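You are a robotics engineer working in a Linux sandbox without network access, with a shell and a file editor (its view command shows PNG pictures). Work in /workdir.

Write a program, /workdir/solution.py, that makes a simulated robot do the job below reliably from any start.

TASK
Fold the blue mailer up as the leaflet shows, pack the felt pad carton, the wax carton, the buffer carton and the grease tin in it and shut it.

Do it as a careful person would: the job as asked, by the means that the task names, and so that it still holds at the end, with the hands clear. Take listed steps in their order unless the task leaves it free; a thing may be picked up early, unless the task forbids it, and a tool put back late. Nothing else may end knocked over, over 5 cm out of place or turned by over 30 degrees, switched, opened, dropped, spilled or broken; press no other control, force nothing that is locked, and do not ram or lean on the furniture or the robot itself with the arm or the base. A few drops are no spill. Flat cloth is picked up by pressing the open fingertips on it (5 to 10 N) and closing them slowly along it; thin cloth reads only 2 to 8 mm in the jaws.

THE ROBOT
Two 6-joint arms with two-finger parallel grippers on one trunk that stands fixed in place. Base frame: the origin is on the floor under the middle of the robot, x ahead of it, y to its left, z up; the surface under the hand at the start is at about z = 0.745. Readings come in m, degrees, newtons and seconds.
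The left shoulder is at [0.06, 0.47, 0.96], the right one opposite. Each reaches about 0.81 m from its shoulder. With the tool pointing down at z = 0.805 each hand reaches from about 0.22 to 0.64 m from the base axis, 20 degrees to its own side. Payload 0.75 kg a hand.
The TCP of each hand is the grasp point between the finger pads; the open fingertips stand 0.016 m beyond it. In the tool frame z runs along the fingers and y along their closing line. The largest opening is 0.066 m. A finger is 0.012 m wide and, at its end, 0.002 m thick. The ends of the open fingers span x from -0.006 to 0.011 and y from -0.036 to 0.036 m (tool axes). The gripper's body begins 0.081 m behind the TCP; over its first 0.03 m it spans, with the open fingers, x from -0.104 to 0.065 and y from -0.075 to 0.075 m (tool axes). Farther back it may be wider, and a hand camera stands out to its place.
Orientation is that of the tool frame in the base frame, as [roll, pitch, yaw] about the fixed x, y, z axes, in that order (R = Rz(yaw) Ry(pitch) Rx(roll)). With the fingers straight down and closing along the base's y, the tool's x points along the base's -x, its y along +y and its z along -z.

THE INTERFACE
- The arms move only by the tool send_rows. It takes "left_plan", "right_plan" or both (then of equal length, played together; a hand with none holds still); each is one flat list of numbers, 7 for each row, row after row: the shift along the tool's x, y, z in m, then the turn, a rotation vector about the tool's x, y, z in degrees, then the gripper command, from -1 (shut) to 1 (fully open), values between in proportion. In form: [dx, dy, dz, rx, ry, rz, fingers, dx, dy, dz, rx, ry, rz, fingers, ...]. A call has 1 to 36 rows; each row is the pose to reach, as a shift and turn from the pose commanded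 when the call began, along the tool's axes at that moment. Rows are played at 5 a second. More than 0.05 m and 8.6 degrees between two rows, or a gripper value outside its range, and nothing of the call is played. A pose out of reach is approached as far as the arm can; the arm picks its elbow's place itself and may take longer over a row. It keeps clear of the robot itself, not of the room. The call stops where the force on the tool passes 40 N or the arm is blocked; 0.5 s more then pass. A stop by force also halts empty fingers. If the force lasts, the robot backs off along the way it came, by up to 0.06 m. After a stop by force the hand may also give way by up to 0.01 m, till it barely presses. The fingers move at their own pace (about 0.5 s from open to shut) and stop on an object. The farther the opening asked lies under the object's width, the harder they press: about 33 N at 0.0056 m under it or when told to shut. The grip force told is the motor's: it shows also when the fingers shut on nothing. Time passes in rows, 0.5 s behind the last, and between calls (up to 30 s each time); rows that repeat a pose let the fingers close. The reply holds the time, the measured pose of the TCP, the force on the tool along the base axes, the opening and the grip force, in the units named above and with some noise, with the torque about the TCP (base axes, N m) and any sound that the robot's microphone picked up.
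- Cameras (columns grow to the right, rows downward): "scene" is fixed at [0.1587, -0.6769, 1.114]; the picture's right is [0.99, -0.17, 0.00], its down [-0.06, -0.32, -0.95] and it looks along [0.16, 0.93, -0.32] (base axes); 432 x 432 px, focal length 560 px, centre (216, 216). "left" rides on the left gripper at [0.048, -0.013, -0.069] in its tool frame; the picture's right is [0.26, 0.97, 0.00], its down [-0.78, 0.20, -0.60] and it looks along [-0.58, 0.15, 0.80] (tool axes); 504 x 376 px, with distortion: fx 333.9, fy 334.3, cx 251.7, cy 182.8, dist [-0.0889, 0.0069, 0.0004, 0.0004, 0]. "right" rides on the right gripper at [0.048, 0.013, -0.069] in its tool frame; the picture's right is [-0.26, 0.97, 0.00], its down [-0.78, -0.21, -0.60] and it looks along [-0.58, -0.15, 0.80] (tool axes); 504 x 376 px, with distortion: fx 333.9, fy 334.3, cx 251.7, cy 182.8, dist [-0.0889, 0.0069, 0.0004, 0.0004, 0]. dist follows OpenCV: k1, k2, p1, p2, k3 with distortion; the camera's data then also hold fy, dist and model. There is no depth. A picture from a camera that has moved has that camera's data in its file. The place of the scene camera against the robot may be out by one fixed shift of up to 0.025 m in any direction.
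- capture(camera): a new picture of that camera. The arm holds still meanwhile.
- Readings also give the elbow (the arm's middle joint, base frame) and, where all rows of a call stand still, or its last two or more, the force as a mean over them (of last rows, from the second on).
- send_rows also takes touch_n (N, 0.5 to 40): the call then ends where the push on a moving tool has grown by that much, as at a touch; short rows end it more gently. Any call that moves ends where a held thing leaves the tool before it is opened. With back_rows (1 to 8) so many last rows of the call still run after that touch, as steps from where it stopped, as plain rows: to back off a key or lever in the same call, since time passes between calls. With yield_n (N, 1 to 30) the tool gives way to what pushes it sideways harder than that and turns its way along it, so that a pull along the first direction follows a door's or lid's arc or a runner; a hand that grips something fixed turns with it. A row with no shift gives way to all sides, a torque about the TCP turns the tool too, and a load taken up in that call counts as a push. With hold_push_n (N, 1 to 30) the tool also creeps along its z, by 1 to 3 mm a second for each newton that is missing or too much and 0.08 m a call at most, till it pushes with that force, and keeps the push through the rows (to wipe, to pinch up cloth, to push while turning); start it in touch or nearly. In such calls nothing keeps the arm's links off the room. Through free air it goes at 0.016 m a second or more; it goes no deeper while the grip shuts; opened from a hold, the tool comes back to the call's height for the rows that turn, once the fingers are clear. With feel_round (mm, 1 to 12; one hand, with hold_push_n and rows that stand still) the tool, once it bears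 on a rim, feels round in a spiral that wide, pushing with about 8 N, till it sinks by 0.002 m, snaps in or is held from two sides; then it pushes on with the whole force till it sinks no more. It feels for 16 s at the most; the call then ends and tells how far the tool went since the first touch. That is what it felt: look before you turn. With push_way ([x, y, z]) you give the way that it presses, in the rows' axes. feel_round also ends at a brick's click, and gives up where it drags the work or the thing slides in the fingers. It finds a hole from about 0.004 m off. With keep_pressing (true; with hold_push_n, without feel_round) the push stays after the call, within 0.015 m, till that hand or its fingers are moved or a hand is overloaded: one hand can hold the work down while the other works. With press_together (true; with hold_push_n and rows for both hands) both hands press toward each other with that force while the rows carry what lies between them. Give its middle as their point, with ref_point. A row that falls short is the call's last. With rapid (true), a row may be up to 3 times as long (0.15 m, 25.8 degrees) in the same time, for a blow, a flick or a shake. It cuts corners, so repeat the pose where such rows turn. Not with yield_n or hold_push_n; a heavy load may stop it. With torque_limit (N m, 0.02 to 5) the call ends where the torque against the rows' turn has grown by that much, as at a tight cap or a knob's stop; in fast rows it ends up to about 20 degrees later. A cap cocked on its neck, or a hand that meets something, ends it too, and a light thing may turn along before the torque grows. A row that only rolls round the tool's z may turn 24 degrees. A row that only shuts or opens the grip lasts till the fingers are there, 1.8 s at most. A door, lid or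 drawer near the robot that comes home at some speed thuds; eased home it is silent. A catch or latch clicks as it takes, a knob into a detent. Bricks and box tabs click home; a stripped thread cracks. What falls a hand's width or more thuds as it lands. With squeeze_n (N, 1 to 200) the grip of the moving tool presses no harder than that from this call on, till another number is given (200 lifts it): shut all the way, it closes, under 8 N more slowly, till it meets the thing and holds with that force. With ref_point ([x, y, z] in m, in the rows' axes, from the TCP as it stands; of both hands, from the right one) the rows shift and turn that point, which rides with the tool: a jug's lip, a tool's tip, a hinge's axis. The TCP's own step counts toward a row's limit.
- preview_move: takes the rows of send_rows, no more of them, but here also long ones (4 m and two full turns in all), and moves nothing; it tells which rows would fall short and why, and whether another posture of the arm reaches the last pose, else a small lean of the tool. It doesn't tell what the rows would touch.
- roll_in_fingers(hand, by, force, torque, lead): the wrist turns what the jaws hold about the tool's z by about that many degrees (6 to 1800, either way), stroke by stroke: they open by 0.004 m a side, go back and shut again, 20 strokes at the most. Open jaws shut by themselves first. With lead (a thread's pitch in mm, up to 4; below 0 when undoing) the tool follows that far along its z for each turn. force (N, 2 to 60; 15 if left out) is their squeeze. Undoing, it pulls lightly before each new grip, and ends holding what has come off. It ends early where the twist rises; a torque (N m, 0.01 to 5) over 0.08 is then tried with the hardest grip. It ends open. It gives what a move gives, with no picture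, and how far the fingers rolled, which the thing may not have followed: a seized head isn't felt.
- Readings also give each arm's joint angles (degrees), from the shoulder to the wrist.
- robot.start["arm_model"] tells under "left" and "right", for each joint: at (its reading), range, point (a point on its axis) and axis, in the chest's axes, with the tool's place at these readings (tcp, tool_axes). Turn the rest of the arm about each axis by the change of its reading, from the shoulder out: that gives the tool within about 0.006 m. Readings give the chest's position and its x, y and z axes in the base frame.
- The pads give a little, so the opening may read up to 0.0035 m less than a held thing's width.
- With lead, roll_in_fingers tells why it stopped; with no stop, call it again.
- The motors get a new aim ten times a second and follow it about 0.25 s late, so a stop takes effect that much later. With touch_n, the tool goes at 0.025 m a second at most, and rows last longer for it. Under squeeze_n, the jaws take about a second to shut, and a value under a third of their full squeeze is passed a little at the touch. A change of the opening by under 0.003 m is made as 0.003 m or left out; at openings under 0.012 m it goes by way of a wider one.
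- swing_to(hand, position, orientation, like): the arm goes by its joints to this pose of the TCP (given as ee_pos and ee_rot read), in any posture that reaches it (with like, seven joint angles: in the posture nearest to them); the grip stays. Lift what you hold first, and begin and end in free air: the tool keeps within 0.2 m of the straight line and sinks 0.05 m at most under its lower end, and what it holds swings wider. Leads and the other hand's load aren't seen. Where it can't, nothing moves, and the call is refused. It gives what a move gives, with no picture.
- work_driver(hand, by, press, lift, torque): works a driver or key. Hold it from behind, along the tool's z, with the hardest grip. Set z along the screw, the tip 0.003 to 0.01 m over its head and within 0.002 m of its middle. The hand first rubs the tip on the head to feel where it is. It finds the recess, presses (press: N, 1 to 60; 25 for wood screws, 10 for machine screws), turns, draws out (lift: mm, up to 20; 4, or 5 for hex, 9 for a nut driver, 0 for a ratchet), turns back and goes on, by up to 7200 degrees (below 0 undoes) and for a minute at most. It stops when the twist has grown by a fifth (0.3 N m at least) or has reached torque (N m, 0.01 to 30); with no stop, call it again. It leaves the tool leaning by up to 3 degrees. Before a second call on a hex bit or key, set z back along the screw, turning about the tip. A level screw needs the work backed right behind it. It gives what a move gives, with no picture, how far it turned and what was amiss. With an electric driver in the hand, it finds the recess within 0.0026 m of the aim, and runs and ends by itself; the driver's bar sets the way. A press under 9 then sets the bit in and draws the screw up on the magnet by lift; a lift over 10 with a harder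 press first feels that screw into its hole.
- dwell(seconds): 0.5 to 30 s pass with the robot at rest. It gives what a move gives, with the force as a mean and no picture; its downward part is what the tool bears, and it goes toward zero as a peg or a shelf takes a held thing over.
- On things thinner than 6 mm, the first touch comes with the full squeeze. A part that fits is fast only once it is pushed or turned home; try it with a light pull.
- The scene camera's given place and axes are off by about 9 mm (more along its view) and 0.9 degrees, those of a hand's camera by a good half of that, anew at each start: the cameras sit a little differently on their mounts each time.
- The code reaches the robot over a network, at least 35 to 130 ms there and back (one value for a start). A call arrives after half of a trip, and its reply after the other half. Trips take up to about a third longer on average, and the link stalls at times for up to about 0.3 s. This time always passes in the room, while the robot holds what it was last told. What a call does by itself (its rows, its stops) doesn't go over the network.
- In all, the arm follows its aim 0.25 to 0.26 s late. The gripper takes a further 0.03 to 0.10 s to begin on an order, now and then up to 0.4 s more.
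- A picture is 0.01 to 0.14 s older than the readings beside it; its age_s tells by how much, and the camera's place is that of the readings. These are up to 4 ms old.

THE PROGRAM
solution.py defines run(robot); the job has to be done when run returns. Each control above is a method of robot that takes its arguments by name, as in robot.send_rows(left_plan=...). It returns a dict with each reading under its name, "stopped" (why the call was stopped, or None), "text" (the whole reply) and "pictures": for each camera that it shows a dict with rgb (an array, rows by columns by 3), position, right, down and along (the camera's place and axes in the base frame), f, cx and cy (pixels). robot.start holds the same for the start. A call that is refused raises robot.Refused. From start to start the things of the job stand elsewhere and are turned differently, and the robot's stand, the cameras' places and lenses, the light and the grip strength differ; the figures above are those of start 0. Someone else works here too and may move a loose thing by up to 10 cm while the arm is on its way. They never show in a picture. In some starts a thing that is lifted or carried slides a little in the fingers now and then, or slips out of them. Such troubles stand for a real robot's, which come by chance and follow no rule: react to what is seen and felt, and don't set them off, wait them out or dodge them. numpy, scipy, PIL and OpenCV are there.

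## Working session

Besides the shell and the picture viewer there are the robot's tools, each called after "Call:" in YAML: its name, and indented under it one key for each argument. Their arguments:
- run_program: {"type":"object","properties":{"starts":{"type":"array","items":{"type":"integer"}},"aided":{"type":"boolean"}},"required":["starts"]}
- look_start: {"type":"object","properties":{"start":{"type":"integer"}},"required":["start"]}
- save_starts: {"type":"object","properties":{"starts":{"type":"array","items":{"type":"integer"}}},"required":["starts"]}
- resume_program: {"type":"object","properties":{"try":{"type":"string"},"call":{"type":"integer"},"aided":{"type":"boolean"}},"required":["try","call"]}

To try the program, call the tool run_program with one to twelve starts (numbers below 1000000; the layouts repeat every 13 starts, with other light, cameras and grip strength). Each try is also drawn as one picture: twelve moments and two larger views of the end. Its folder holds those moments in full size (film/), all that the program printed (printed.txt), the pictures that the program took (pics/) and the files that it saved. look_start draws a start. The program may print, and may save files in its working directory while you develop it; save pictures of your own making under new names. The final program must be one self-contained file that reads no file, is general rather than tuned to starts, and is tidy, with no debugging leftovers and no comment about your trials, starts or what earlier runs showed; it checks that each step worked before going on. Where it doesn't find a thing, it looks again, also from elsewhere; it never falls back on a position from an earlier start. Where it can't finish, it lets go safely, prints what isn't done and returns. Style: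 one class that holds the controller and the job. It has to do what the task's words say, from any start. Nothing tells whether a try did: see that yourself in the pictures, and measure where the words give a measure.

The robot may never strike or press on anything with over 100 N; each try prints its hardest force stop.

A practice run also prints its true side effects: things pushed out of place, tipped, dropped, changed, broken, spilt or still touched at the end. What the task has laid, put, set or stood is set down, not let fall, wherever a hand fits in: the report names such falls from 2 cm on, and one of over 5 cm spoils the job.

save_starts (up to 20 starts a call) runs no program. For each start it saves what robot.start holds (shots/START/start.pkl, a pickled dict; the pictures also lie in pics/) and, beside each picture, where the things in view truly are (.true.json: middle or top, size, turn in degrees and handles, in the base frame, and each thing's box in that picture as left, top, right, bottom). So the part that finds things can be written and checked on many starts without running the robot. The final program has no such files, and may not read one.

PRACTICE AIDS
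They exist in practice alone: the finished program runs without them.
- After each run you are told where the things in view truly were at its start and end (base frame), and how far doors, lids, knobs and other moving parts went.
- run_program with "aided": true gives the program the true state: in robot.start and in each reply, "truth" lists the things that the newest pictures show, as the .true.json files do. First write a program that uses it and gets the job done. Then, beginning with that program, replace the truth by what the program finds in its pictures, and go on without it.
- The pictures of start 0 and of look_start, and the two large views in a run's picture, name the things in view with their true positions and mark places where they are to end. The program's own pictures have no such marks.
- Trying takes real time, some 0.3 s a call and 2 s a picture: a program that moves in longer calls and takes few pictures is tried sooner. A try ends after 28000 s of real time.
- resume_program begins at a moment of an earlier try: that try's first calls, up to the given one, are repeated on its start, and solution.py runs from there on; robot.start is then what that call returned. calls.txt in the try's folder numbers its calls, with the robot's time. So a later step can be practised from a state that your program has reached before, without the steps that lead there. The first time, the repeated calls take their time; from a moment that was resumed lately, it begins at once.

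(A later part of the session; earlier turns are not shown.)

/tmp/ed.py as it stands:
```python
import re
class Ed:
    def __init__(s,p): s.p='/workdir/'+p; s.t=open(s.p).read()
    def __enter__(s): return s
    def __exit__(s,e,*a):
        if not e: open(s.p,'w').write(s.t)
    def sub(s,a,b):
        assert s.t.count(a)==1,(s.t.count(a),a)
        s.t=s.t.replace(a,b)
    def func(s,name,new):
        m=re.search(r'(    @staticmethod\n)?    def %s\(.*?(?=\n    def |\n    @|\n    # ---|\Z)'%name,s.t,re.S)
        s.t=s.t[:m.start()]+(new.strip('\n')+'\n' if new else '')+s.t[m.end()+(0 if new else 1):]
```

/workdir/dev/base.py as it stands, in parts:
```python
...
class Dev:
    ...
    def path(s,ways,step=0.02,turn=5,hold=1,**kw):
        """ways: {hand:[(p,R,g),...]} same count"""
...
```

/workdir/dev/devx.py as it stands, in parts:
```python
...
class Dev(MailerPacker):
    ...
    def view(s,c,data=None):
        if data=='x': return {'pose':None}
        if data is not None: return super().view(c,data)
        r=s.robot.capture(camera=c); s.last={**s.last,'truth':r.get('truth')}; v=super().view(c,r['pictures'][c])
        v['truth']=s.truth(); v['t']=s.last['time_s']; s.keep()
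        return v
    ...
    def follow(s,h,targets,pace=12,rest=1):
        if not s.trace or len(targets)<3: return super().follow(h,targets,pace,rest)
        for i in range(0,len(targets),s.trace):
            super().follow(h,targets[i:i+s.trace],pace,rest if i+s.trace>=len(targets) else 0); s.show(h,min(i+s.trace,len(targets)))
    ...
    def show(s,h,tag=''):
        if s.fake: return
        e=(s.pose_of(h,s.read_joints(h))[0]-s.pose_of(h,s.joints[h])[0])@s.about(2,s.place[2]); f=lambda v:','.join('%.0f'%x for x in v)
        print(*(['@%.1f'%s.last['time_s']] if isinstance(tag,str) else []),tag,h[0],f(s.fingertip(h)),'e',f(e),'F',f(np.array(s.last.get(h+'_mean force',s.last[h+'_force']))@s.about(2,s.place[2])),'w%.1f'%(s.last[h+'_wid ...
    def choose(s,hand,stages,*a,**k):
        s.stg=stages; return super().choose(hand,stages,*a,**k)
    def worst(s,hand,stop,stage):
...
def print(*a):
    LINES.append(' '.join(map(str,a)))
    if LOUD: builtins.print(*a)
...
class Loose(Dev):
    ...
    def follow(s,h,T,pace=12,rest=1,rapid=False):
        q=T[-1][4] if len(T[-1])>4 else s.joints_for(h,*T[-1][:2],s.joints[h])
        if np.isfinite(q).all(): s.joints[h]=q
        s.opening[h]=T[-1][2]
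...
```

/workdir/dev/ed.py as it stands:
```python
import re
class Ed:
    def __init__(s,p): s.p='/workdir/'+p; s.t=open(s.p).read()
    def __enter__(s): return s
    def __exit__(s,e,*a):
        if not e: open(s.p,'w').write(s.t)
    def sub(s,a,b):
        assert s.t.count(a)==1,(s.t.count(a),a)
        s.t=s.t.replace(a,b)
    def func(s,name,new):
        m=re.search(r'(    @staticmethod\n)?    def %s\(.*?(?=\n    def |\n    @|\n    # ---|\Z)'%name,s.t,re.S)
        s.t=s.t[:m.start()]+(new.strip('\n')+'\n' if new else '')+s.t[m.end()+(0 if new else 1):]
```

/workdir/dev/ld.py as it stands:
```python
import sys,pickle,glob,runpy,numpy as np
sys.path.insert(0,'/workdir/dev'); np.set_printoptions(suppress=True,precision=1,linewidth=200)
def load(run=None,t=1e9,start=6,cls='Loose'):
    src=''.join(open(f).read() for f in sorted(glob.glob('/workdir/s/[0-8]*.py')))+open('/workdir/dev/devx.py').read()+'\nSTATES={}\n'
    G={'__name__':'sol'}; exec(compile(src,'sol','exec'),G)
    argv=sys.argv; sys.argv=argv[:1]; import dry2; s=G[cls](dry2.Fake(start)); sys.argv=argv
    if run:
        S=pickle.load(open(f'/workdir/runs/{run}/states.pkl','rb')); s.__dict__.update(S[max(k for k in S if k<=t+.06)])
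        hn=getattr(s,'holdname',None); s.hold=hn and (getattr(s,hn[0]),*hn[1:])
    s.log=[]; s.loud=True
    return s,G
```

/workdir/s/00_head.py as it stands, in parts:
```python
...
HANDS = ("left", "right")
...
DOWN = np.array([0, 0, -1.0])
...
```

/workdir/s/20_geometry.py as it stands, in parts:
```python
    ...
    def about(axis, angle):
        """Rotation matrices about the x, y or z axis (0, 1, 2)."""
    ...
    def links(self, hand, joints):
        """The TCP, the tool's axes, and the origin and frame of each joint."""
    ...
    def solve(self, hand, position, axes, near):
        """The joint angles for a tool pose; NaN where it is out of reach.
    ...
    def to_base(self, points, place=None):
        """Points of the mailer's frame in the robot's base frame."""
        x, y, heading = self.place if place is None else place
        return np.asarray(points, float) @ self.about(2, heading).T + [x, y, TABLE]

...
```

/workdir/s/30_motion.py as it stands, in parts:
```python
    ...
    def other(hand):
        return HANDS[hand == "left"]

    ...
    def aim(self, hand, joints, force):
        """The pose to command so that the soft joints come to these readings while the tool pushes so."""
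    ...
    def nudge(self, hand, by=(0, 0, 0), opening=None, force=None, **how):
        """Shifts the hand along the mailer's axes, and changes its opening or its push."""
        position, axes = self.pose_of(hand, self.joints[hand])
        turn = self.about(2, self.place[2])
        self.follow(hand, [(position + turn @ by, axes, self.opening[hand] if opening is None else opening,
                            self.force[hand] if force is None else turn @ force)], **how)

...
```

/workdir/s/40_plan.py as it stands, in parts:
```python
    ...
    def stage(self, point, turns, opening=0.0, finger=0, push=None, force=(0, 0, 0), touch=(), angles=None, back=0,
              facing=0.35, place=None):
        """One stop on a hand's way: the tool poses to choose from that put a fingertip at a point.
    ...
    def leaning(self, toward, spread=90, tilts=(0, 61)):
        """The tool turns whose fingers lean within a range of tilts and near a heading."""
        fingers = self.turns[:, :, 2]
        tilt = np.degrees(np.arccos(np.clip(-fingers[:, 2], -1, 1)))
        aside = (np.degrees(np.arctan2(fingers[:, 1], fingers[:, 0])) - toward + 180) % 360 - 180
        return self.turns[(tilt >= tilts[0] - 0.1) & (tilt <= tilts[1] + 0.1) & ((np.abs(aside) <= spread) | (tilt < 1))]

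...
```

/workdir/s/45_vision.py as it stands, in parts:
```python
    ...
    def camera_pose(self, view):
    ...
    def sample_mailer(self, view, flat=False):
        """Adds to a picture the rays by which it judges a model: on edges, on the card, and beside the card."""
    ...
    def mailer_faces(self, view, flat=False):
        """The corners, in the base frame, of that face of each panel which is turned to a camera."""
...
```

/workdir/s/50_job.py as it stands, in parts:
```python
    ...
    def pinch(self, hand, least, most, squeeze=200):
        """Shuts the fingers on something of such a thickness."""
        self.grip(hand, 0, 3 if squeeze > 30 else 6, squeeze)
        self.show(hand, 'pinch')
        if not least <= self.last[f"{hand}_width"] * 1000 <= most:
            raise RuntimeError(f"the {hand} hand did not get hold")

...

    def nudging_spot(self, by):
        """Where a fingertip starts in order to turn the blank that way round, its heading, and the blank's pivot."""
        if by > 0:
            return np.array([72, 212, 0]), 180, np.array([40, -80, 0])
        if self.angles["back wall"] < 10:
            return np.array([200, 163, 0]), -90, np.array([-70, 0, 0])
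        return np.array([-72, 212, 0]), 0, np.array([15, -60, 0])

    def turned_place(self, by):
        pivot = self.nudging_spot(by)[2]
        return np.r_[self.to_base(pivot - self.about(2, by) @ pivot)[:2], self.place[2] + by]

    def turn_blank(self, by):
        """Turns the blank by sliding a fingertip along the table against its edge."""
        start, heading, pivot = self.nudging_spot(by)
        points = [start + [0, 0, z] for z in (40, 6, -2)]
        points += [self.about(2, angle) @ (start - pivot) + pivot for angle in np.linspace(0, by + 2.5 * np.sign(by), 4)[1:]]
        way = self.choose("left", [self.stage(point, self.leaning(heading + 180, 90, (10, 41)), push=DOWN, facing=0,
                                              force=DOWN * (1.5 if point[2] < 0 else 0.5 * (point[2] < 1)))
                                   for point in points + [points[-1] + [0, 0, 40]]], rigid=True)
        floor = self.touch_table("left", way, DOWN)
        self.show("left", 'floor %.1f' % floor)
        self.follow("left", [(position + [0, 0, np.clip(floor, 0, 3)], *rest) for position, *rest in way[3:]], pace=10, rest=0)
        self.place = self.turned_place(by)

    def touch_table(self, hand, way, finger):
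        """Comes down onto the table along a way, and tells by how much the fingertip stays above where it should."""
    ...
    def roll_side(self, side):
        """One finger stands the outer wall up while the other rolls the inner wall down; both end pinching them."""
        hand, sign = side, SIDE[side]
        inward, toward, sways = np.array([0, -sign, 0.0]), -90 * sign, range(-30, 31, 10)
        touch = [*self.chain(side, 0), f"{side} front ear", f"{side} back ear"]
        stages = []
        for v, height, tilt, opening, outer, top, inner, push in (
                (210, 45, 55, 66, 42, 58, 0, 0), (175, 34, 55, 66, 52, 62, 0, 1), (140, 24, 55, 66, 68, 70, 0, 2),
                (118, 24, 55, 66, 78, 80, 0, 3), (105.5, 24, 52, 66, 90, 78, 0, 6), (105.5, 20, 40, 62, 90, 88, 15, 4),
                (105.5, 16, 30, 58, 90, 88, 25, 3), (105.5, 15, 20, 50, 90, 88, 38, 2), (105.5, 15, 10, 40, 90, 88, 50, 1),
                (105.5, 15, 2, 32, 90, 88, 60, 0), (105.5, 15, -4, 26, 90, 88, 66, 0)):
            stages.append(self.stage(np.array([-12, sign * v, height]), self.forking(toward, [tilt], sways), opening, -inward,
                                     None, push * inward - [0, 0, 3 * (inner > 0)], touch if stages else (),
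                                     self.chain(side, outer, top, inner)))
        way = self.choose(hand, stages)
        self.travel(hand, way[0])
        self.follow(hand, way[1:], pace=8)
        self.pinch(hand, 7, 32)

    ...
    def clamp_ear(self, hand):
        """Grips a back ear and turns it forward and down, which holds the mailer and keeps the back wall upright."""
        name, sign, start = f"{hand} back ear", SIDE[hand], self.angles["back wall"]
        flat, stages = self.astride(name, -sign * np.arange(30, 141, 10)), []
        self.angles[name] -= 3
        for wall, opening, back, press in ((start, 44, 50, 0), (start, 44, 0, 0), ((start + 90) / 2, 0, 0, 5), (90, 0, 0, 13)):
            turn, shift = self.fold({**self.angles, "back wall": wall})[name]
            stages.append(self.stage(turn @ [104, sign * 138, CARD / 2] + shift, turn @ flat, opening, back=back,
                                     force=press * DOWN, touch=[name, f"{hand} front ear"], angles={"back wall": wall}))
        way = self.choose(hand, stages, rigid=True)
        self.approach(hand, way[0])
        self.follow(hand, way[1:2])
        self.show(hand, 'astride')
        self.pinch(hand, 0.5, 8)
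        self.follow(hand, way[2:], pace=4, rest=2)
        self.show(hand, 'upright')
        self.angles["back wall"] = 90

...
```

View /tmp/a.png

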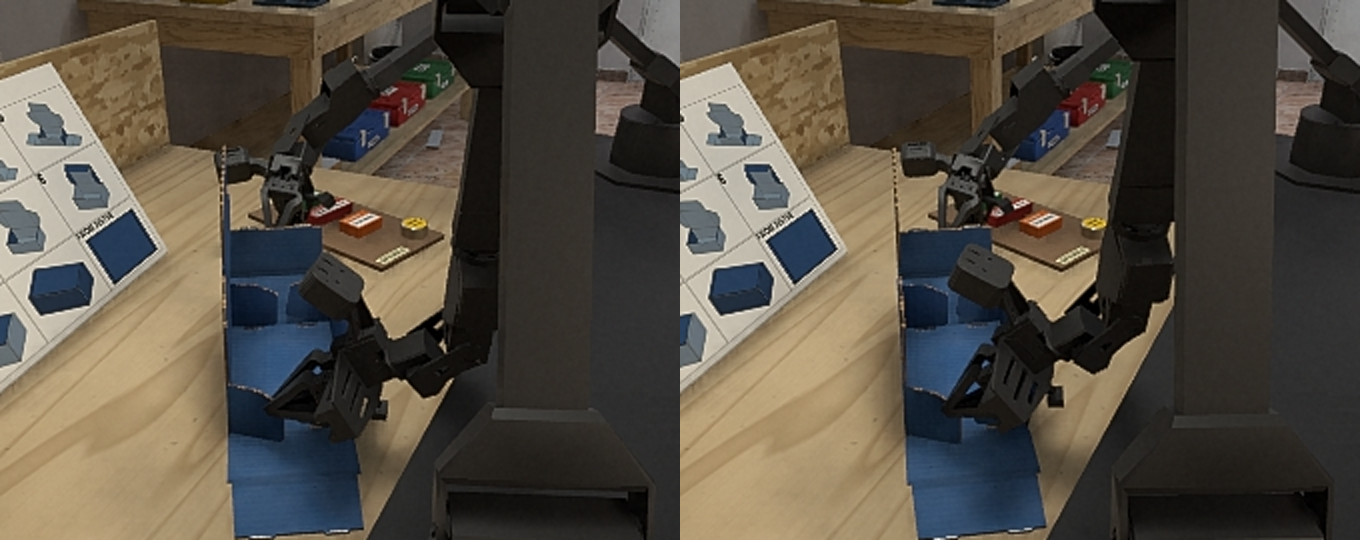

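```bash
cd /workdir && sed -n 150,175p dev/devx.py; cat s/20_geometry.py | sed -n 95,164p; python3 - <<'P'
import sys; sys.path.insert(0,'dev')
from ld import *
s,G=load('117_start10',791)
print(s.place, {k:round(v) for k,v in s.angles.items()})
ch=s.choose
def c(h,st,*a,**k):
    w=ch(h,st,*a,**k); 
    for x,y in zip(w,st):
        R=s.about(2,-s.place[2])@x[1]
        print(x[4].round(), 'f',R[:,2].round(2),'cam',R[:,0].round(2), s.worst(h,x,y))
    return w
s.choose=c
np.set_printoptions(precision=2)
s.roll_side('right')
P
grep -h "rbe=8\|rfe=8" runs/11[045]_start*/trace.txt | cut -c1-200 | head -20
```

```text
        q=T[-1][4] if len(T[-1])>4 else s.joints_for(h,*T[-1][:2],s.joints[h])
        if np.isfinite(q).all(): s.joints[h]=q
        s.opening[h]=T[-1][2]
    def travel(s,h,t,rest=1): s.follow(h,[t])
    def note(s,hand,way,gaps,cost):
        if s.loud: super().note(hand,way,gaps,cost)
        s.log.append((sys._getframe(2).f_code.co_name if sys._getframe(2).f_code.co_name!='choose' else sys._getframe(3).f_code.co_name,cost,min(gaps)))
    def score(s,f,loud=False):
        s.log=[]; s.loud=loud
        try: f()
        except RuntimeError as e: s.log.append(('X',999,-99))
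        return ' '.join('%s:%.0f/%.0f'%(n[:4],c,g) for n,c,g in s.log if n!='park')
        """Points along a panel's outline and over its middle plane."""
        outline = np.array(outline, "f")
        (u0, v0), (u1, v1) = outline.min(0), outline.max(0)
        points = [(u, v) for u in np.arange(u0 + 6, u1, 12) for v in np.arange(v0 + 6, v1, 12)
                  if cv2.pointPolygonTest(outline, (float(u), float(v)), False) > 0]
        for a, b in zip(outline, np.roll(outline, 1, 0)):
            points += list(np.linspace(a, b, int(np.linalg.norm(a - b) / 6) + 1, endpoint=False))
        return np.c_[points, np.full(len(points), CARD / 2)]

    @staticmethod
    def hand_distance(x, y, z, opening):
        """How far points of the tool frame lie from the fingers and from the rest of the gripper."""
        back = 16 - z
        taper = np.clip(back, 0, 60)
        across = np.abs(y) - np.float32(opening / 2)
        fingers = np.maximum(np.maximum(-back, back - 97), np.maximum(
            0.93 * (np.abs(x - 2) - 6 - 0.367 * taper),
            np.maximum(0.91 * (across - 2 - 0.45 * taper), 0.1 * taper - across)))
        body = np.inf
        for low, high in HAND_BOXES:
            (cx, cy, cz), (hx, hy, hz) = (low + high) / 2, (high - low) / 2
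            body = np.minimum(body, np.maximum(np.maximum(np.abs(x - cx) - hx, np.abs(y - cy) - hy),
                                               np.abs(z - cz) - hz))
        return fingers, body

    def hand_surface(self):
        """Points on the gripper's body, and on one finger of the shut gripper, in the tool frame."""
        body = np.vstack([np.stack(np.meshgrid(*[np.linspace(a, b, int((b - a) / 22) + 2) for a, b in box.T]),
                                   -1).reshape(-1, 3) for box in HAND_BOXES])
        finger = [(2 + x * (6 + 0.367 * min(back, 60)), y * (2 + 0.45 * min(back, 60)), 16 - back)
                  for back in range(0, 97, 12) for x in (-1, 0, 1) for y in (0, 1)]
        return body, np.array(finger)

    def hand_cloud(self, hand, joints, opening):
        position, axes = self.pose_of(hand, joints)
        body, finger = self.hand_points
        finger = finger + [0, opening / 2, 0]
        return np.vstack([body * [1, SIDE[hand], 1], finger, finger * [1, -1, 1]]) @ axes.T + position

    def surroundings(self, hand, angles=None, touch=()):
        """Points, in the base frame, on all that a hand has to keep clear of, and on what it may touch."""
        other = HANDS[hand == "left"]
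        clouds = {**self.obstacles, other: self.hand_cloud(other, self.read_joints(other), self.opening[other])}
        for name, (turn, shift) in self.fold({**self.angles, **(angles or {})}).items():
            points = self.panel_points[name] @ turn.T + shift
            clouds[name] = self.to_base(points[points[:, 2] > 2 * CARD])
        return (np.vstack([points for name, points in clouds.items() if name not in touch]),
                np.vstack([np.zeros((0, 3))] + [clouds[name] for name in touch if name in clouds]))

    def room(self, hand, joints, opening, clouds):
        """For arm postures: the gap round the fingers, round the rest, and from fingers to what they may touch."""
        (position, axes), origins = self.pose_of(hand, joints), self.links(hand, joints)[2]
        axes = axes * [1, SIDE[hand], 1]
        corners = axes @ self.hand_points[0].T + position[:, :, None]
        body = np.minimum(corners[:, 2] - TABLE - CARD,
                          np.maximum(corners[:, 0] - PLATFORM[0], corners[:, 2] - PLATFORM[1])).min(1)
        body = np.minimum(body, np.maximum(position[:, 0] - PLATFORM[0], position[:, 2] - PLATFORM[1]) - 25)
        body = np.minimum(body, np.linalg.norm((position - SHOULDER[hand])[:, :2], axis=1) - 170)
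        forearm = origins[3] + np.array([0, 0.2, 0.4, 0.6])[:, None, None] * (origins[2] - origins[3])
        body = np.minimum(body, cKDTree(np.vstack(clouds)).query(forearm)[0].min(0) - 45)
        gaps = []
        for points in clouds:
            points = points[cKDTree(position - 100 * axes[..., 2]).query(points, distance_upper_bound=170)[0] < 170]
            local = [points.astype("f") @ axes[..., k].T.astype("f") - (position * axes[..., k]).sum(1).astype("f")
                     for k in range(3)]
            near, rest = (gap.min(0, initial=99) - CARD / 2 for gap in self.hand_distance(*local, opening))
            gaps.append(near)
            body = np.minimum(body, rest)
        return gaps[0], body, gaps[1]

[379.7 126.5  27.9] {'base': 0, 'front wall': 83, 'back wall': 91, 'lid': 0, 'flap': 0, 'left front ear': 85, 'left back ear': 73, 'left wing': 0, 'left outer wall': 0, 'left wall top': 0, 'left inner wall': 0, 'right front ear': 93, 'right back ear': 79, 'right wing': 0, 'right outer wall': 41, 'right wall top': 51, 'right inner wall': 2}
choose r q5 62 cost 114 gap 24 38 39 28 15 8 15 -1 -1 -1 -1 | 78/56/97 78/56/97 43/28/133 -11/20/-168 rw:b[-113    8  -96] 1 lid:b[-113  -18  -95] 1
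[ 29.  49.  75.  68.  62. -28.] f [ 0.17  0.81 -0.56] cam [-0.98  0.14 -0.1 ] riw:f 26 board:b[ 56 113 -44] 38
[ 33.  51.  74.  70.  58. -28.] f [ 0.17  0.81 -0.56] cam [-0.98  0.14 -0.1 ] board:b[ 68 114 -68] 39 board:f 48
[ 36.  53.  72.  71.  55. -26.] f [ 0.17  0.81 -0.56] cam [-0.98  0.14 -0.1 ] rw:b[-78 -97 -38] 45 board:b[ 71 121 -96] 46
[ 39.  54.  71.  72.  54. -25.] f [ 0.17  0.81 -0.56] cam [-0.98  0.14 -0.1 ] rw:b[-83 -51 -66] 30 fw:f 44
[ 41.  53.  69.  68.  51. -20.] f [ 0.17  0.78 -0.61] cam [-0.98  0.14 -0.11] rw:b[-86 -38 -80] 16 fw:f 39
[ 46.  48.  78.  60.  33. -16.] f [ 0.34  0.6  -0.72] cam [-0.94  0.22 -0.26] rw:b[-109  -26  -86] 10 fw:f 30
[52. 45. 84. 47. 15. -5.] f [ 0.5   0.43 -0.75] cam [-0.87  0.25 -0.43] fw:b[ 32   0 -48] 16 fw:f 16
[53. 50. 70. 16. 35. 22.] f [ 0.34  0.32 -0.88] cam [-0.94  0.12 -0.32] rw:b[-112    0  -95] 1 lid:b[-108  -35  -82] 14
[56. 52. 64.  0. 42. 34.] f [ 0.34  0.16 -0.93] cam [-0.94  0.06 -0.34] rw:b[-113    8  -96] 1 lid:b[-113  -18  -95] 1
[ 58.  55.  59. -10.  49.  40.] f [ 0.34  0.03 -0.94] cam [-0.94  0.01 -0.34] rw:b[-113   12  -96] 1 lid:b[-114   -2  -99] 2
[ 60.  57.  54. -15.  55.  42.] f [ 0.34 -0.07 -0.94] cam [-0.94 -0.02 -0.34] lid:b[-113  -20  -95] 1 rw:b[-113   12  -96] 1
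@617 obs24 0.08 412,166,-0 e3,-3,-0 fw=90 rfe=86
@696.3 pinch r 9,-123,60 e -1,0,-1 F 8,2,-0 w2.3  M370,86,17 fw=90 row=72 rfe=88 rbe=79 rw=1
@691 obs29 0.08 412,170,-0 e0,0,1 fw=91 rfe=87
@769.5 pinch r 10,-123,61 e -0,-0,-0 F -2,-1,-1 w2.2  M370,81,15 fw=90 row=73 rfe=89 rbe=80 rw=1
@806.5 pinch l 41,111,57 e -2,-1,0 F -2,5,3 w1.8  M381,121,29 lbe=71 riw=1 fw=79 rwt=60 rfe=88
@718 obs22 0.07 410,172,0 e-5,1,0 fw=73(91) rfe=84(88)
@749 obs23 0.13 411,172,0 e-4,1,0 fw=74(91) bw=57 rfe=84(88) rbe=78(74)
@804.4 pinch r 10,-124,61 e -0,-1,-0 F 1,-1,-1 w2.4  M374,81,15 rwt=2 riw=1 row=71 rfe=88 rbe=78 rw=1 bw=57
@713.7 raised l -63,26,64 e -1,-0,0 F 4,-4,-4 w2.3  M406,183,10 t6 fw=85 low=4 rfe=89 bw=58
@764.6 pinch r 10,-122,61 e -0,0,-0 F 2,0,-1 w2.3  M362,80,15 riw=1 fw=88 row=72 rbe=80 rw=1 low=0
@669 obs23 0.07 409,170,-1 e-3,1,0 fw=88(91) rfe=86
@711.4 raised l -62,28,63 e -1,-0,0 F 5,-4,-5 w2.4  M411,183,10 t6 fw=84 low=4 rfe=86 bw=60
@753.1 pinch r 10,-123,62 e -0,-0,0 F -0,-2,-1 w2.4  M372,81,15 riw=1 fw=90 row=71 rbe=79 rfe=88 rw=1 low=0
@620 obs23 0.08 413,171,-1 e-2,-3,-1 fw=88 rfe=88
@657.9 raised l -64,26,64 e -2,-2,1 F 5,-4,-5 w2.4  M408,189,11 t7 fw=83 low=1 rfe=88 bw=59
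@771.4 rolled r -7,-85,29 e 5,6,15 F -8,-5,11 w50.2  M402,129,40 t8 rfe=125 row=76 low=8 riw=107 rbe=89 rwt=5 fw=87 bw=90
   TROUBLE @794.5  M402,129,39 t7 rfe=88 rbe=86 fw=80 bw=79 lid=1
@869 obs41 0.09 378,134,29 e-2,-2,-0 rfe=86(90) rbe=77(90)
   TROUBLE @931.9  M415,131,44 t10 low=10 bw=87 rfe=88 riw=71 row=48
```

```bash
cd /workdir; grep -l "blocked" runs/*/trace.txt runs/*/printed.txt 2>/dev/null | head -20; grep -h -B2 "blocked" runs/0*/printed.txt runs/10*/trace.txt runs/11[0-6]*/trace.txt 2>/dev/null| cut -c1-220 | head -30; python3 - <<'P'
import pickle,numpy as np,sys
sys.path.insert(0,'dev')
from ld import *
S=pickle.load(open('runs/117_start10/states.pkl','rb'))
for t in sorted(S):
    if 790<t<801: print(t,S[t]['joints']['right'].round(1),S[t]['sent']['right'][0].round(),S[t]['force']['right'].round(1),S[t]['bias']['right'].round(1), S[t]['joints']['left'].round(1))
s,G=load('117_start10',794.0)
print(s.joints['right'])
def pl(h,rows,rest=1,**k):
    for i,(q,o,f) in enumerate(rows):
        s.slack[h]=np.clip(s.slack[h]+(q-s.joints[h])/0.15,-1,1); s.joints[h]=q
        p,R=s.aim(h,q,f); p0,R0=s.links(h,q)[:2]; print(i+1,q.round(1),p.round(),(p-p0).round(), np.linalg.norm(p-p0).round())
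s.play=pl
s.follow=lambda *a,**k: G['MailerPacker'].follow(s,*a,**k)
s.travel=lambda *a:None; s.pinch=lambda *a:None
s.roll_side('right')
P
```

```text
runs/117_start10/trace.txt
runs/117_start11/trace.txt
790.5 [ 32.9  30.3  77.2  39.1  76.3 -49.2] [ 404. -100.  956.] [0. 0. 0.] [ 0.3 -0.1  0.  -0.2 -0.2  0.2] [ 68.5  30.8 133.8 -94.2  59.1 159.1]
794.0 [ 28.8  49.2  75.3  67.8  61.6 -28.3] [473. -57. 844.] [0. 0. 0.] [ 0.3 -0.1  0.  -0.2 -0.2  0.2] [ 68.5  30.8 133.8 -94.2  59.1 159.1]
799.2 [ 31.8  53.1  71.3  71.1  53.9 -25.1] [484. -24. 829.] [0. 0. 0.] [ 0.3 -0.1  0.  -0.2 -0.2  0.2] [ 67.9  30.6 134.1 -93.   57.9 159.4]
[ 28.8  49.2  75.3  67.8  61.6 -28.3]
choose r q5 62 cost 113 gap 24 38 39 28 15 8 15 -1 -1 -1 -1 | 78/56/97 78/56/97 43/28/133 -11/20/-168 rw:b[-113    8  -96] 1 lid:b[-113  -18  -95] 1
1 [ 29.5  49.5  75.2  68.2  60.9 -28.2] [466. -47. 842.] [ 1.  8. 12.] 14.0
2 [ 30.3  49.9  75.   68.6  60.3 -28. ] [462. -40. 840.] [ 1.  8. 12.] 15.0
3 [ 31.1  50.2  74.8  68.9  59.6 -27.9] [458. -33. 838.] [ 0.  9. 12.] 15.0
4 [ 31.9  50.5  74.6  69.3  59.  -27.8] [454. -27. 836.] [-1.  9. 13.] 16.0
5 [ 32.6  50.9  74.3  69.7  58.3 -27.6] [450. -20. 834.] [-1. 10. 13.] 16.0
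6 [ 33.4  51.3  74.   70.   57.7 -27.4] [446. -13. 832.] [-2. 10. 13.] 17.0
7 [ 34.2  51.7  73.7  70.3  57.1 -27.2] [442.  -7. 830.] [-3. 11. 13.] 17.0
8 [ 35.   52.1  73.3  70.6  56.5 -26.9] [438.   0. 828.] [-3. 11. 13.] 18.0
9 [ 35.7  52.5  72.9  70.9  55.9 -26.6] [434.   7. 826.] [-4. 12. 13.] 18.0
10 [ 36.5  52.9  72.5  71.2  55.4 -26.4] [430.  14. 824.] [-5. 12. 14.] 19.0
11 [ 37.3  53.1  72.   71.3  54.8 -25.8] [426.  21. 825.] [-6. 13. 14.] 20.0
12 [ 38.1  53.3  71.5  71.4  54.3 -25.2] [421.  28. 825.] [-8. 14. 14.] 21.0
13 [ 38.9  53.6  71.   71.5  53.8 -24.6] [416.  35. 825.] [-9. 15. 15.] 23.0
14 [ 39.9  53.5  70.3  69.7  52.6 -22.5] [408.  45. 829.] [-14.  18.  19.] 29.0
15 [ 41.   53.5  69.5  67.7  51.5 -20.3] [399.  55. 831.] [-19.  22.  21.] 36.0
16 [ 42.7  51.1  73.   65.9  45.2 -19.9] [397.  52. 826.] [-19.  18.  19.] 32.0
17 [ 44.5  49.2  75.9  63.7  38.9 -18.6] [397.  51. 820.] [-17.  15.  17.] 29.0
18 [ 46.5  47.6  78.4  60.4  32.6 -16.1] [396.  50. 815.] [-16.  13.  14.] 25.0
19 [ 48.3  46.5  80.7  58.1  26.6 -14.7] [396.  50. 811.] [-15.  13.  14.] 24.0
20 [ 50.1  45.6  82.6  54.3  20.8 -11.6] [395.  49. 807.] [-14.  12.  14.] 23.0
21 [52.1 45.1 84.1 47.3 15.1 -5.1] [395.  49. 804.] [-12.  11.  14.] 22.0
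22 [52.2 46.2 80.  31.1 20.8  9.6] [397.  51. 796.] [-10.  12.   8.] 18.0
23 [52.5 47.7 75.3 22.  27.5 17.3] [399.  51. 795.] [-9. 11.  8.] 17.0
24 [52.8 49.6 70.  16.3 34.7 21.5] [400.  51. 793.] [-8. 11.  9.] 16.0
25 [54.2 50.6 67.4  7.5 37.8 28.4] [402.  50. 791.] [-6. 10.  9.] 15.0
26 [55.7 51.9 64.4  0.  41.7 33.8] [403.  48. 788.] [-4.  9.  9.] 13.0
27 [56.8 53.2 61.9 -5.1 45.1 37.2] [405.  46. 786.] [-3.  8.  9.] 12.0
28 [57.9 54.6 59.  -9.5 48.8 39.7] [407.  44. 785.] [-1.  6.  9.] 11.0
29 [ 58.7  55.8  56.8 -12.5  51.7  41.2] [407.  44. 784.] [-1.  7.  9.] 11.0
30 [ 59.5  57.1  54.3 -15.3  54.8  42.3] [407.  43. 783.] [-1.  7.  9.] 11.0
```

```bash
cd /workdir && sed -n 14,70p s/00_head.py; for r in 110_start1 110_start5 113_start0 114_start2 114_start3 114_start8 115_start2 116_start3 117_start11; do echo "-- $r"; awk '/== 8/{p=1} /== 9/{p=0} p' runs/$r/trace.txt | grep -E "upright|rolled|pinch [lr] [0-9-]+,(1[01][0-9]|-9[0-9]|-10[0-9])" | head -6 | cut -c1-170; done
```

```text
HANDS = ("left", "right")
SIDE = {"left": 1, "right": -1}
TABLE = 745.0
CARD = 3.0
OPEN = 66.0
DOWN = np.array([0, 0, -1.0])

# The arms: shoulder places, joint ranges, and how the joints give under weight, friction and load.
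SHOULDER = {"left": np.array([60.0, 470, 960]), "right": np.array([60.0, -470, 960])}
JOINT_RANGE = np.array([[-175, -104, 16, -175, -103, -175], [175, 70, 178, 175, 126, 175]])
STIFFNESS = np.radians([92, 265, 227, 37, 37, 15]) * 1000
FRICTION = np.array([0.22, 0.53, 0.43, 0.2, 0.15, 0.2])
SAG = np.array([0, 0.145, 0.13, 0.75, 0.6, 0]) / 1000
PLATFORM = (178, 846)
REACH = 565

# The left gripper behind its fingers, as boxes in the tool frame: lowest and highest corner. The right is its mirror image.
HAND_BOXES = np.array([[[-33, -75, -111], [33, 75, -81]], [[-112, -22, -140], [-33, 22, -96]],
                       [[30, -28, -105], [65, 6, -64]], [[-35, -35, -235], [35, 35, -111]]], "f")

# The blank. Each panel: parent, a point of its hinge, its direction away from the hinge, its outline.
EAR = [(63, 100), (124.5, 100), (122.4, 132.2), (108.7, 157.3), (67, 157.3), (63, 155.3)]
PANELS = {
    "base": (None, (0, 0), (0, 0), [(-61.5, -103.4), (61.5, -103.4), (61.5, 103.4), (-61.5, 103.4)]),
    "front wall": ("base", (-61.5, 0), (-1, 0), [(-61.5, 100), (-126.4, 100), (-126.4, -100), (-61.5, -100)]),
    "back wall": ("base", (61.5, 0), (1, 0), [(61.5, -100), (126.3, -100), (126.3, 100), (61.5, 100)]),
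    "lid": ("back wall", (126.3, 0), (1, 0), [(126.3, -92), (246.3, -92), (246.3, 92), (126.3, 92)]),
    "flap": ("lid", (246.3, 0), (1, 0), [(246.3, 87), (285.3, 87), (295.2, 83.7), (302.4, 75.4), (304.5, 65),
             (304.5, -65), (302.4, -75.4), (295.2, -83.7), (285.3, -87), (246.3, -87)])}
for side, sign in SIDE.items():
    for name, parent, hinge, outline in (
            ("front ear", "front wall", 100, [(-u, v) for u, v in EAR]),
            ("back ear", "back wall", 100, EAR),
            ("wing", "lid", 92, [(129.2, 92), (239.5, 92), (219.9, 147.7), (180.1, 147.8), (157.6, 133.3),
                                 (142, 119.1), (133.3, 105.7)]),
            ("outer wall", "base", 103.4, [(-63, 103.4), (63, 103.4), (63, 168.3), (-63, 168.3)]),
            ("wall top", f"{side} outer wall", 168.3, [(-59, 168.3), (59, 168.3), (59, 175), (-59, 175)]),
            ("inner wall", f"{side} wall top", 175, [(-59, 175), (59, 175), (55.9, 238.6), (-55.9, 238.6)])):
        PANELS[f"{side} {name}"] = (parent, (0, sign * hinge), (0, sign), [(u, sign * v) for u, v in outline])

# Two strips that cover the seams of the flat blank, so that it counts as one sheet.
STRIPS = [[(-55, -238), (55, -238), (55, 238), (-55, 238)], [(-116, -86), (285, -86), (285, 86), (-116, 86)]]

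# The goods in packing order: length, width, and hue as a direction from the table's colour.
GOODS = {"felt pad carton": (70, 42, 194), "wax carton": (85, 26, 8), "buffer carton": (55, 40, -52),
         "grease tin": (41, 41, -88)}
SLOTS = dict(zip(GOODS, [(4, 42), (4, -1), (25, -43), (-24, -43)]))
GOODS_HEIGHT = 18.0
BOARD = (280, 150, 9.0)
TABLE_TINT = np.array([1.13, 1, 0.76])

PACKING_PLACE = (360, 33, 13)
SHUTTING_PLACE = (410, 70, -20)


class MailerPacker:
-- 110_start1
@806.5 pinch l 41,111,57 e -2,-1,0 F -2,5,3 w1.8  M381,121,29 lbe=71 riw=1 fw=79 rwt=60 rfe=88
@846.8 rolled r -11,-101,12 e 1,-9,-2 F 3,-1,4 w8.9  M383,136,33 row=90 riw=113 lbe=76 rfe=90 rbe=90 rwt=67 low=1
-- 110_start5
@842.8 pinch l 45,112,58 e 1,-0,0 F -1,6,2 w1.9  M388,121,30 lbe=72 lw=1 bw=58 riw=1 fw=79 rwt=61
@880.7 rolled r -9,-102,15 e 3,-11,1 F -1,-3,7 w9.0  M391,135,34 row=90 riw=112 lbe=76 rfe=90 rwt=68 rbe=90 lfe=85 low=2
-- 113_start0
-- 114_start2
@791.6 pinch l 43,112,58 e -0,-1,1 F -2,4,2 w1.9  M382,120,29 t1 lbe=71 lw=1 riw=0 fw=79
@840.1 rolled r 13,-93,67 e 24,-2,53 F -14,-9,26 w59.9  M396,141,39 riw=98 rwt=18 row=71 rfe=169 rbe=107
@930.2 pinch l 34,115,53 e 1,-1,1 F -0,4,2 w2.7  M382,131,30 lbe=73 low=2 bw=72 fw=79
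@946.5 rolled r -9,-97,18 e 3,-5,4 F -5,-4,8 w15.6  M382,132,30 riw=117 row=90 rfe=90 rwt=55 rbe=90
@1026.6 pinch l 34,117,52 e 2,-0,1 F -0,3,3 w2.5  M379,126,29 lbe=72 bw=73 fw=79
@1044.4 rolled r -7,-98,18 e 5,-7,4 F 1,-1,13 w8.6  M381,130,32 riw=122 rwt=57
-- 114_start3
@806.4 pinch l 41,111,56 e 0,-0,-1 F -2,6,3 w1.8  M377,120,30 t1 lbe=71 lw=1 bw=61 fw=79 riw=4
@908.3 pinch l 33,116,52 e -1,0,-0 F -1,5,3 w1.8  M389,125,38 lbe=61 bw=69 fw=79
@1029.0 pinch l 37,117,54 e 1,-2,1 F -0,5,3 w3.0  M372,124,27 t1 lbe=69 bw=71 fw=79
@1044.8 rolled r -10,-99,16 e 2,-7,2 F -11,-9,6 w8.7  M372,127,28 row=90 riw=122 rwt=57 rbe=90 low=1
-- 114_start8
@735.6 pinch l 40,108,58 e -1,-2,1 F -2,5,3 w1.9  M395,116,34 t1 lbe=70 lw=1 riw=1 fw=78 rwt=58
@771.4 rolled r -7,-85,29 e 5,6,15 F -8,-5,11 w50.2  M402,129,40 t8 rfe=125 row=76 low=8 riw=107 rbe=89 rwt=5 fw=87 bw=90
@841.0 pinch l 35,113,53 e 1,-2,1 F -1,5,4 w2.4  M383,132,27 lbe=75 bw=71 fw=78 riw=62
@856.1 rolled r -11,-98,14 e 1,-6,0 F -12,-9,8 w8.6  M383,132,28 row=90 riw=123 rfe=90 rwt=56 rbe=90 lfe=83
@928.5 pinch l 29,114,50 e -1,-1,-1 F -2,5,3 w1.9  M413,130,43 lbe=58 bw=71 fw=78
-- 115_start2
-- 116_start3
-- 117_start11
@772.1 pinch l 50,111,57 e -1,-0,0 F -2,6,1 w2.0  M374,122,27 lbe=72 bw=60
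@775.1 upright l 25,112,40 e -0,1,-4 F 2,5,18 w2.0  M377,123,29 lbe=71 bw=92
@840.4 pinch l 40,113,52 e -1,-1,-1 F -1,6,3 w2.0  M382,126,30 lbe=69
@842.5 upright l 26,115,40 e -0,1,-3 F 3,4,15 w2.0  M384,127,31 t1 lbe=67 bw=92
@913.8 pinch l 41,113,54 e -0,-1,1 F -1,5,3 w2.0  M383,127,32
@916.0 upright l 26,115,41 e -0,1,-2 F 2,6,18 w2.0  M385,129,33 lbe=68 bw=92
```

```bash
cd /workdir && python3 - <<'P'
import sys; sys.path.insert(0,'dev')
from ed import Ed
with Ed('s/50_job.py') as e:
    e.sub("(175, 34, 55, 66, 52, 62, 0, 1)","(165, 31, 55, 66, 57, 64, 0, 1)")
    e.sub("""        self.follow(hand, way[1:], pace=8)
        self.pinch(hand, 7, 32)""","""        self.follow(hand, way[1:2], pace=8)
        self.show(hand, 'past wing')
        self.nudge(self.other(hand), force=(0, 0, -15))
        self.follow(hand, way[2:], pace=8)
        self.pinch(hand, 7, 32)""")
    e.sub('''"""Grips a back ear and turns it forward and down, which holds the mailer and keeps the back wall upright."""''',
          '''"""Holds the mailer by a back ear, with the back wall just short of upright so that a side can pass its wing."""''')
    e.sub("((start + 90) / 2, 0, 0, 5), (90, 0, 0, 13))","((start + 85) / 2, 0, 0, 4), (85, 0, 0, 7))")
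    e.sub("""        self.show(hand, 'upright')
        self.angles["back wall"] = 90""","""        self.show(hand, 'upright')
        self.angles["back wall"] = 85""")
    e.func('nudging_spot','')
    e.func('turned_place','''    def turned_place(self, by):
        """Where the blank comes to lie when it is turned by so many degrees."""
        pivot = np.array([40, -80 * np.sign(by), 0])
        return np.r_[self.to_base(pivot - self.about(2, by) @ pivot)[:2], self.place[2] + by]
''')
    e.func('turn_blank','''    def turn_blank(self, by):
        """Turns the blank by drawing a fingertip along the table, toward the robot, against the edge of a side."""
        hand, start = HANDS[by < 0], np.array([72, 212 * np.sign(by), 0])
        stops = [(self.place, up, push) for up, push in ((40, 0), (6, 0), (-2, 1.5))]
        stops += [(self.turned_place(angle), 0, 0.5) for angle in np.linspace(0, by + 2.5 * np.sign(by), 4)[1:]]
        way = self.choose(hand, [self.stage(start + [0, 0, up], self.leaning(0, 90, (10, 41)), push=DOWN, facing=0, force=push * DOWN,
                                            place=place) for place, up, push in stops + [(stops[-1][0], 40, 0)]], rigid=True)
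        floor = self.touch_table(hand, way, DOWN)
        self.show(hand, 'floor %.1f' % floor)
        self.follow(hand, [(position + [0, 0, np.clip(floor, 0, 3)], *rest) for position, *rest in way[3:]], pace=10, rest=0)
        self.place = self.turned_place(by)
''')
P
grep -n -B3 -A3 "def turned_place" s/50_job.py; cat dev/pv.py; head -12 runs/117_start9/trace.txt | cut -c1-250; head -30 runs/117_start12/trace.txt | cut -c1-200
```

```text
90-        self.follow(hand, way[2:3], pace=5)
91-        self.follow(hand, way[3:], pace=36, rest=0)
92-
93:    def turned_place(self, by):
94-        """Where the blank comes to lie when it is turned by so many degrees."""
95-        pivot = np.array([40, -80 * np.sign(by), 0])
96-        return np.r_[self.to_base(pivot - self.about(2, by) @ pivot)[:2], self.place[2] + by]
# per-view place errors: pv.py RUN "idxs"
import sys; sys.path.insert(0,'/workdir/dev')
from ld import *
import cv2
s,G=load(sys.argv[1]); O=pickle.load(open(f'/workdir/runs/{sys.argv[1]}/obs.pkl','rb'))
for i in eval(sys.argv[2]):
    o=O[i]; s.offset,s.mount=o['offset'],o['mount']; out=[]
    if o['trueplace'] is None: continue
    for v in o['views']:
        v=s.sample_mailer({**v,'rgb':cv2.imdecode(v['rgb'],1).astype('f')}); s.place=o['trueplace'].copy(); s.angles={**o['out'],**o['true']}
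        s.fit(s.place_knobs(s.place),lambda:s.mailer_misfit([v]),(20,12,8,5,3,2,1.5))
        out.append('%s %5.1f %5.1f %4.1f d%.2f'%(v['camera'][0],*(s.place-o['trueplace']),s.discord(s.mailer_misfit([v])))+('' if v['joints'] is None else ' q'+','.join('%.0f'%x for x in v['joints'])))
    print(i,' | '.join(out))
== -1 blank laid out @0
@88 cal s3 l3 l3 l3 l3 r15 r37 r29 r11 s3 [-0.4  0.7  0.6  0.1 -0. ] [ 0.3 -0.6 -1.2 -1.2 -0. ]
blank laid out: it found no way there; nothing moved
   TROUBLE @110.9  M261,257,-12
   at lay_out:1472 take_bearings:1428 calibrate:749 travel:502 play:1727 play:326 anchor:334 swing:340 call:68 _answer:54
the left hand could not draw back: it found no way there; nothing moved
the right hand could not draw back: it found no way there; nothing moved
blank laid out: it found no way there; nothing moved
   TROUBLE @118.5 
   at lay_out:1472 take_bearings:1428 calibrate:749 travel:502 play:1727 play:326 anchor:334 swing:340 call:68 _answer:54
the left hand could not draw back: it found no way there; nothing moved
the right hand could not draw back: it found no way there; nothing moved
== -1 blank laid out @0
@78 cal s3 l6 l6 l5 l3 r4 r3 r4 r4 s3 [-0.6 -0.1 -1.3  0.2  0.5] [ 0.5  0.   0.6 -0.3  0. ]
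@88 board [ 533. -120.  136.] end -551 boar[-1. -4.] felt[-0. -2.] wax [-1. -3.] buff[ 1. -5.] grea[ 0. -6.]
@98 board [ 489. -272.  130.] end -551 boar[-2. -4.] felt[-2. -2.] wax [-2. -3.] buff[-2. -5.] grea[-2. -6.]
@104 obs0 0.08 434,311,18 e3,-2,-1
@120 obs1 0.09 361,214,26 e2,-2,-1
@132 obs2 0.11 333,187,29 e2,-2,-1
@141.2 floor 0.2 l 203,162,0 e 3,-1,1 F -4,2,4 w0.0  M331,189,30
blank laid out: the left arm was stopped: stopped in row 6 (left hand): the force on the tool passed its limit at 40 N (the readings are from after the stop); the commanded pose is now the measured on
   TROUBLE @144.4  M334,179,26
   at lay_out:1485 shift_blank:1466 turn_blank:999 follow:1730 follow:370 play:1727 play:328
@229 cal s3 l6 l6 l6 l4 r4 r4 r4 r4 s3 s3 l6 l4 l-4 l-4 r-5 r-4 r-3 r-5 s3 [-0.8 -1.5 -0.3  0.   0.6] [ 0.8  1.4 -0.  -0.2  0.1]
@246 board [ 488. -274.  130.] end -551 boar[-3. -6.] felt[-0. -1.] wax [-1. -2.] buff[-2. -4.] grea[-1. -6.]
@252 obs3 0.09 337,176,26 e3,-3,-0
@266.9 floor 0.1 l 201,162,0 e 1,-1,1 F -5,4,9 w0.0 
blank laid out: the left arm was stopped: stopped in row 5 (left hand): the force on the tool passed its limit at 47 N (the readings are from after the stop); the commanded pose is now the measured on
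   TROUBLE @269.8 
   at lay_out:1485 shift_blank:1466 turn_blank:999 follow:1730 follow:370 play:1727 play:328
@353 cal s3 l6 l6 l6 l4 r4 r4 r4 r4 s3 s3 l6 l4 l-4 l-4 r-5 r-4 r-3 r-5 s3 s3 l3 l3 l-5 l-4 r-3 r5 r3 r5 s3 [-0.5 -1.4 -0.2  0.   0.7] [ 0.6  1.4  0.1 -0.2  0.1]
@371 board [ 488. -274.  130.] end -551 boar[-3. -6.] felt[-1. -1.] wax [-1. -2.] buff[-2. -4.] grea[-3. -6.]
@376 obs4 0.09 337,176,26 e3,-3,-0
@391.3 floor 0.5 l 197,164,0 e -3,1,2 F -5,4,15 w0.0 
blank laid out: the left arm was stopped: stopped in row 4 (left hand): the force on the tool passed its limit at 48 N (the readings are from after the stop); the commanded pose is now the measured on
   TROUBLE @394.1 
   at lay_out:1485 shift_blank:1466 turn_blank:999 follow:1730 follow:370 play:1727 play:328
ERR no success in 3 tries
```

```bash
cd /workdir && ls runs/117_start9/pics | head -40 | tr '\n' ' '; python3 - <<'P'
import glob,cv2,numpy as np
F=sorted(glob.glob('runs/117_start9/pics/*right.png'))[:6]; print(F)
im=[cv2.imread(f) for f in F]
while len(im)<6: im.append(im[0]*0)
cv2.imwrite('/tmp/a.png',cv2.resize(np.vstack([np.hstack(im[:3]),np.hstack(im[3:6])]),None,fx=.8,fy=.8))
P
```

```text
000_left.json 000_left.png 000_right.json 000_right.png 000_scene.json 000_scene.png 001_left.json 001_left.png 002_scene.json 002_scene.png 003_scene.json 003_scene.png 006_left.json 006_left.png 011_left.json 011_left.png 021_left.json 021_left.png 027_left.json 027_left.png 031_right.json 031_right.png 036_right.json 036_right.png 040_right.json 040_right.png 047_right.json 047_right.png 050_scene.json 050_scene.png 051_left.json 051_left.png 052_scene.json 052_scene.png 053_scene.json 053_scene.png 058_left.json 058_left.png 064_scene.json 064_scene.png ['runs/117_start9/pics/000_right.png', 'runs/117_start9/pics/031_right.png',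 'runs/117_start9/pics/036_right.png', 'runs/117_start9/pics/040_right.png', 'runs/117_start9/pics/047_right.png']
```

View /tmp/a.png

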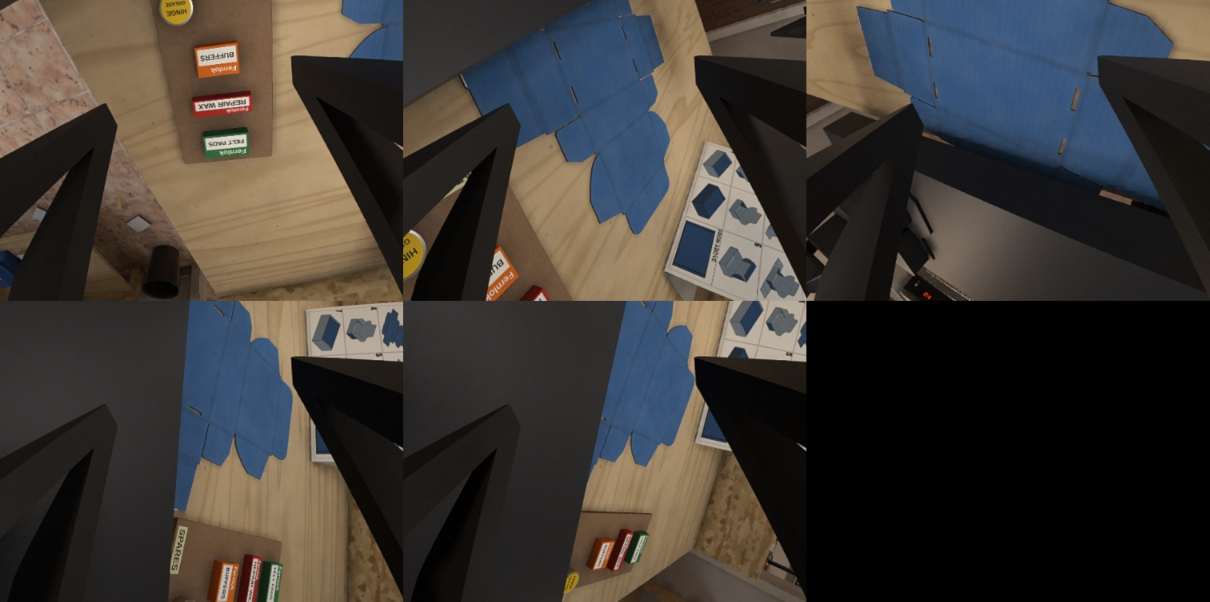

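```bash
cd /workdir && cat > dev/cv.py <<'P'
# cv.py RUN t : rebuild calibration views from pics, overlay
import sys,json; sys.path.insert(0,'/workdir/dev')
from ld import *
import cv2
from scipy.spatial.transform import Rotation
run=sys.argv[1]; s,G=load(run,float(sys.argv[2]))
S=pickle.load(open(f'runs/{run}/states.pkl','rb')); T={int(l.split()[0]):float(l.split()[1]) for l in open(f'runs/{run}/calls.txt') if l.split()[0].isdigit()}
def mk(i,cam):
    d=json.load(open(f'runs/{run}/pics/{i:03d}_{cam}.json')); d['rgb']=cv2.imread(f'runs/{run}/pics/{i:03d}_{cam}.png')[:,:,::-1]
    if cam!='scene':
        p,A=np.array(d['position'])*1000,np.c_[d['right'],d['down'],d['along']]; e,L=s.eye[cam]
        U,_,V=np.linalg.svd(A@L.T); R=U@V; o=p-R@e; st=S[max(k for k in S if k<=T[i]+.06)]
        s.read_pose=lambda h:(o,R); q=s.solve(cam,o,R,st['joints'][cam]); s.read_joints=lambda h:q
    return s.sample_mailer(G['MailerPacker'].view(s,cam,d),True)
def overlay(v):
    im=v['rgb'].clip(0,255).astype(np.uint8)[:,:,::-1].copy(); p,A=s.camera_pose(v)
    pr=lambda X:cv2.projectPoints(np.array(X,float),np.zeros(3),np.zeros(3),v['lens'],v['dist'])[0][:,0].astype(int)
    for f in s.mailer_faces(v,True)[:-2]: cv2.polylines(im,[pr((f-p)@A)],True,(0,255,255),1)
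    for r,c in zip(v['rays'],((0,0,255),(0,255,0),(255,0,255))):
        for x in pr(r): cv2.circle(im,tuple(x),1,c,-1)
    return im
P
cat > /tmp/t.py <<'P'
exec(open('/workdir/dev/cv.py').read())
V=[mk(i,'right') for i in (31,36,40,47)]
print(s.place,s.offset['right'],s.mount['right'],s.stand['right'],[v['joints'].round() for v in V])
A=[overlay(v) for v in V]
for h in (s.offset,s.mount,s.stand): h['right']=h['right']*0
B=[overlay(v) for v in V]
cv2.imwrite('/tmp/a.png',cv2.resize(np.vstack([np.hstack(A),np.hstack(B)]),None,fx=.7,fy=.7))
P
python3 /tmp/t.py 117_start9 87.9
```

```text
[257.9 255.2 -11.7] [-2.3  1.9 -1.4  2.3  0.9  5.2] [11.2  4.8 -4.7  0.1  1.1  0.9] [ 0.3 -0.6 -1.2 -1.2 -0. ] [array([ 54.,   3., 130.,  97.,  39., -26.]), array([  59.,   51.,   42.,   17.,   61., -141.]), array([102.,  17., 104., 101., -37.,  26.]), array([106.,  54.,  33., -49.,  76., 157.])]
```

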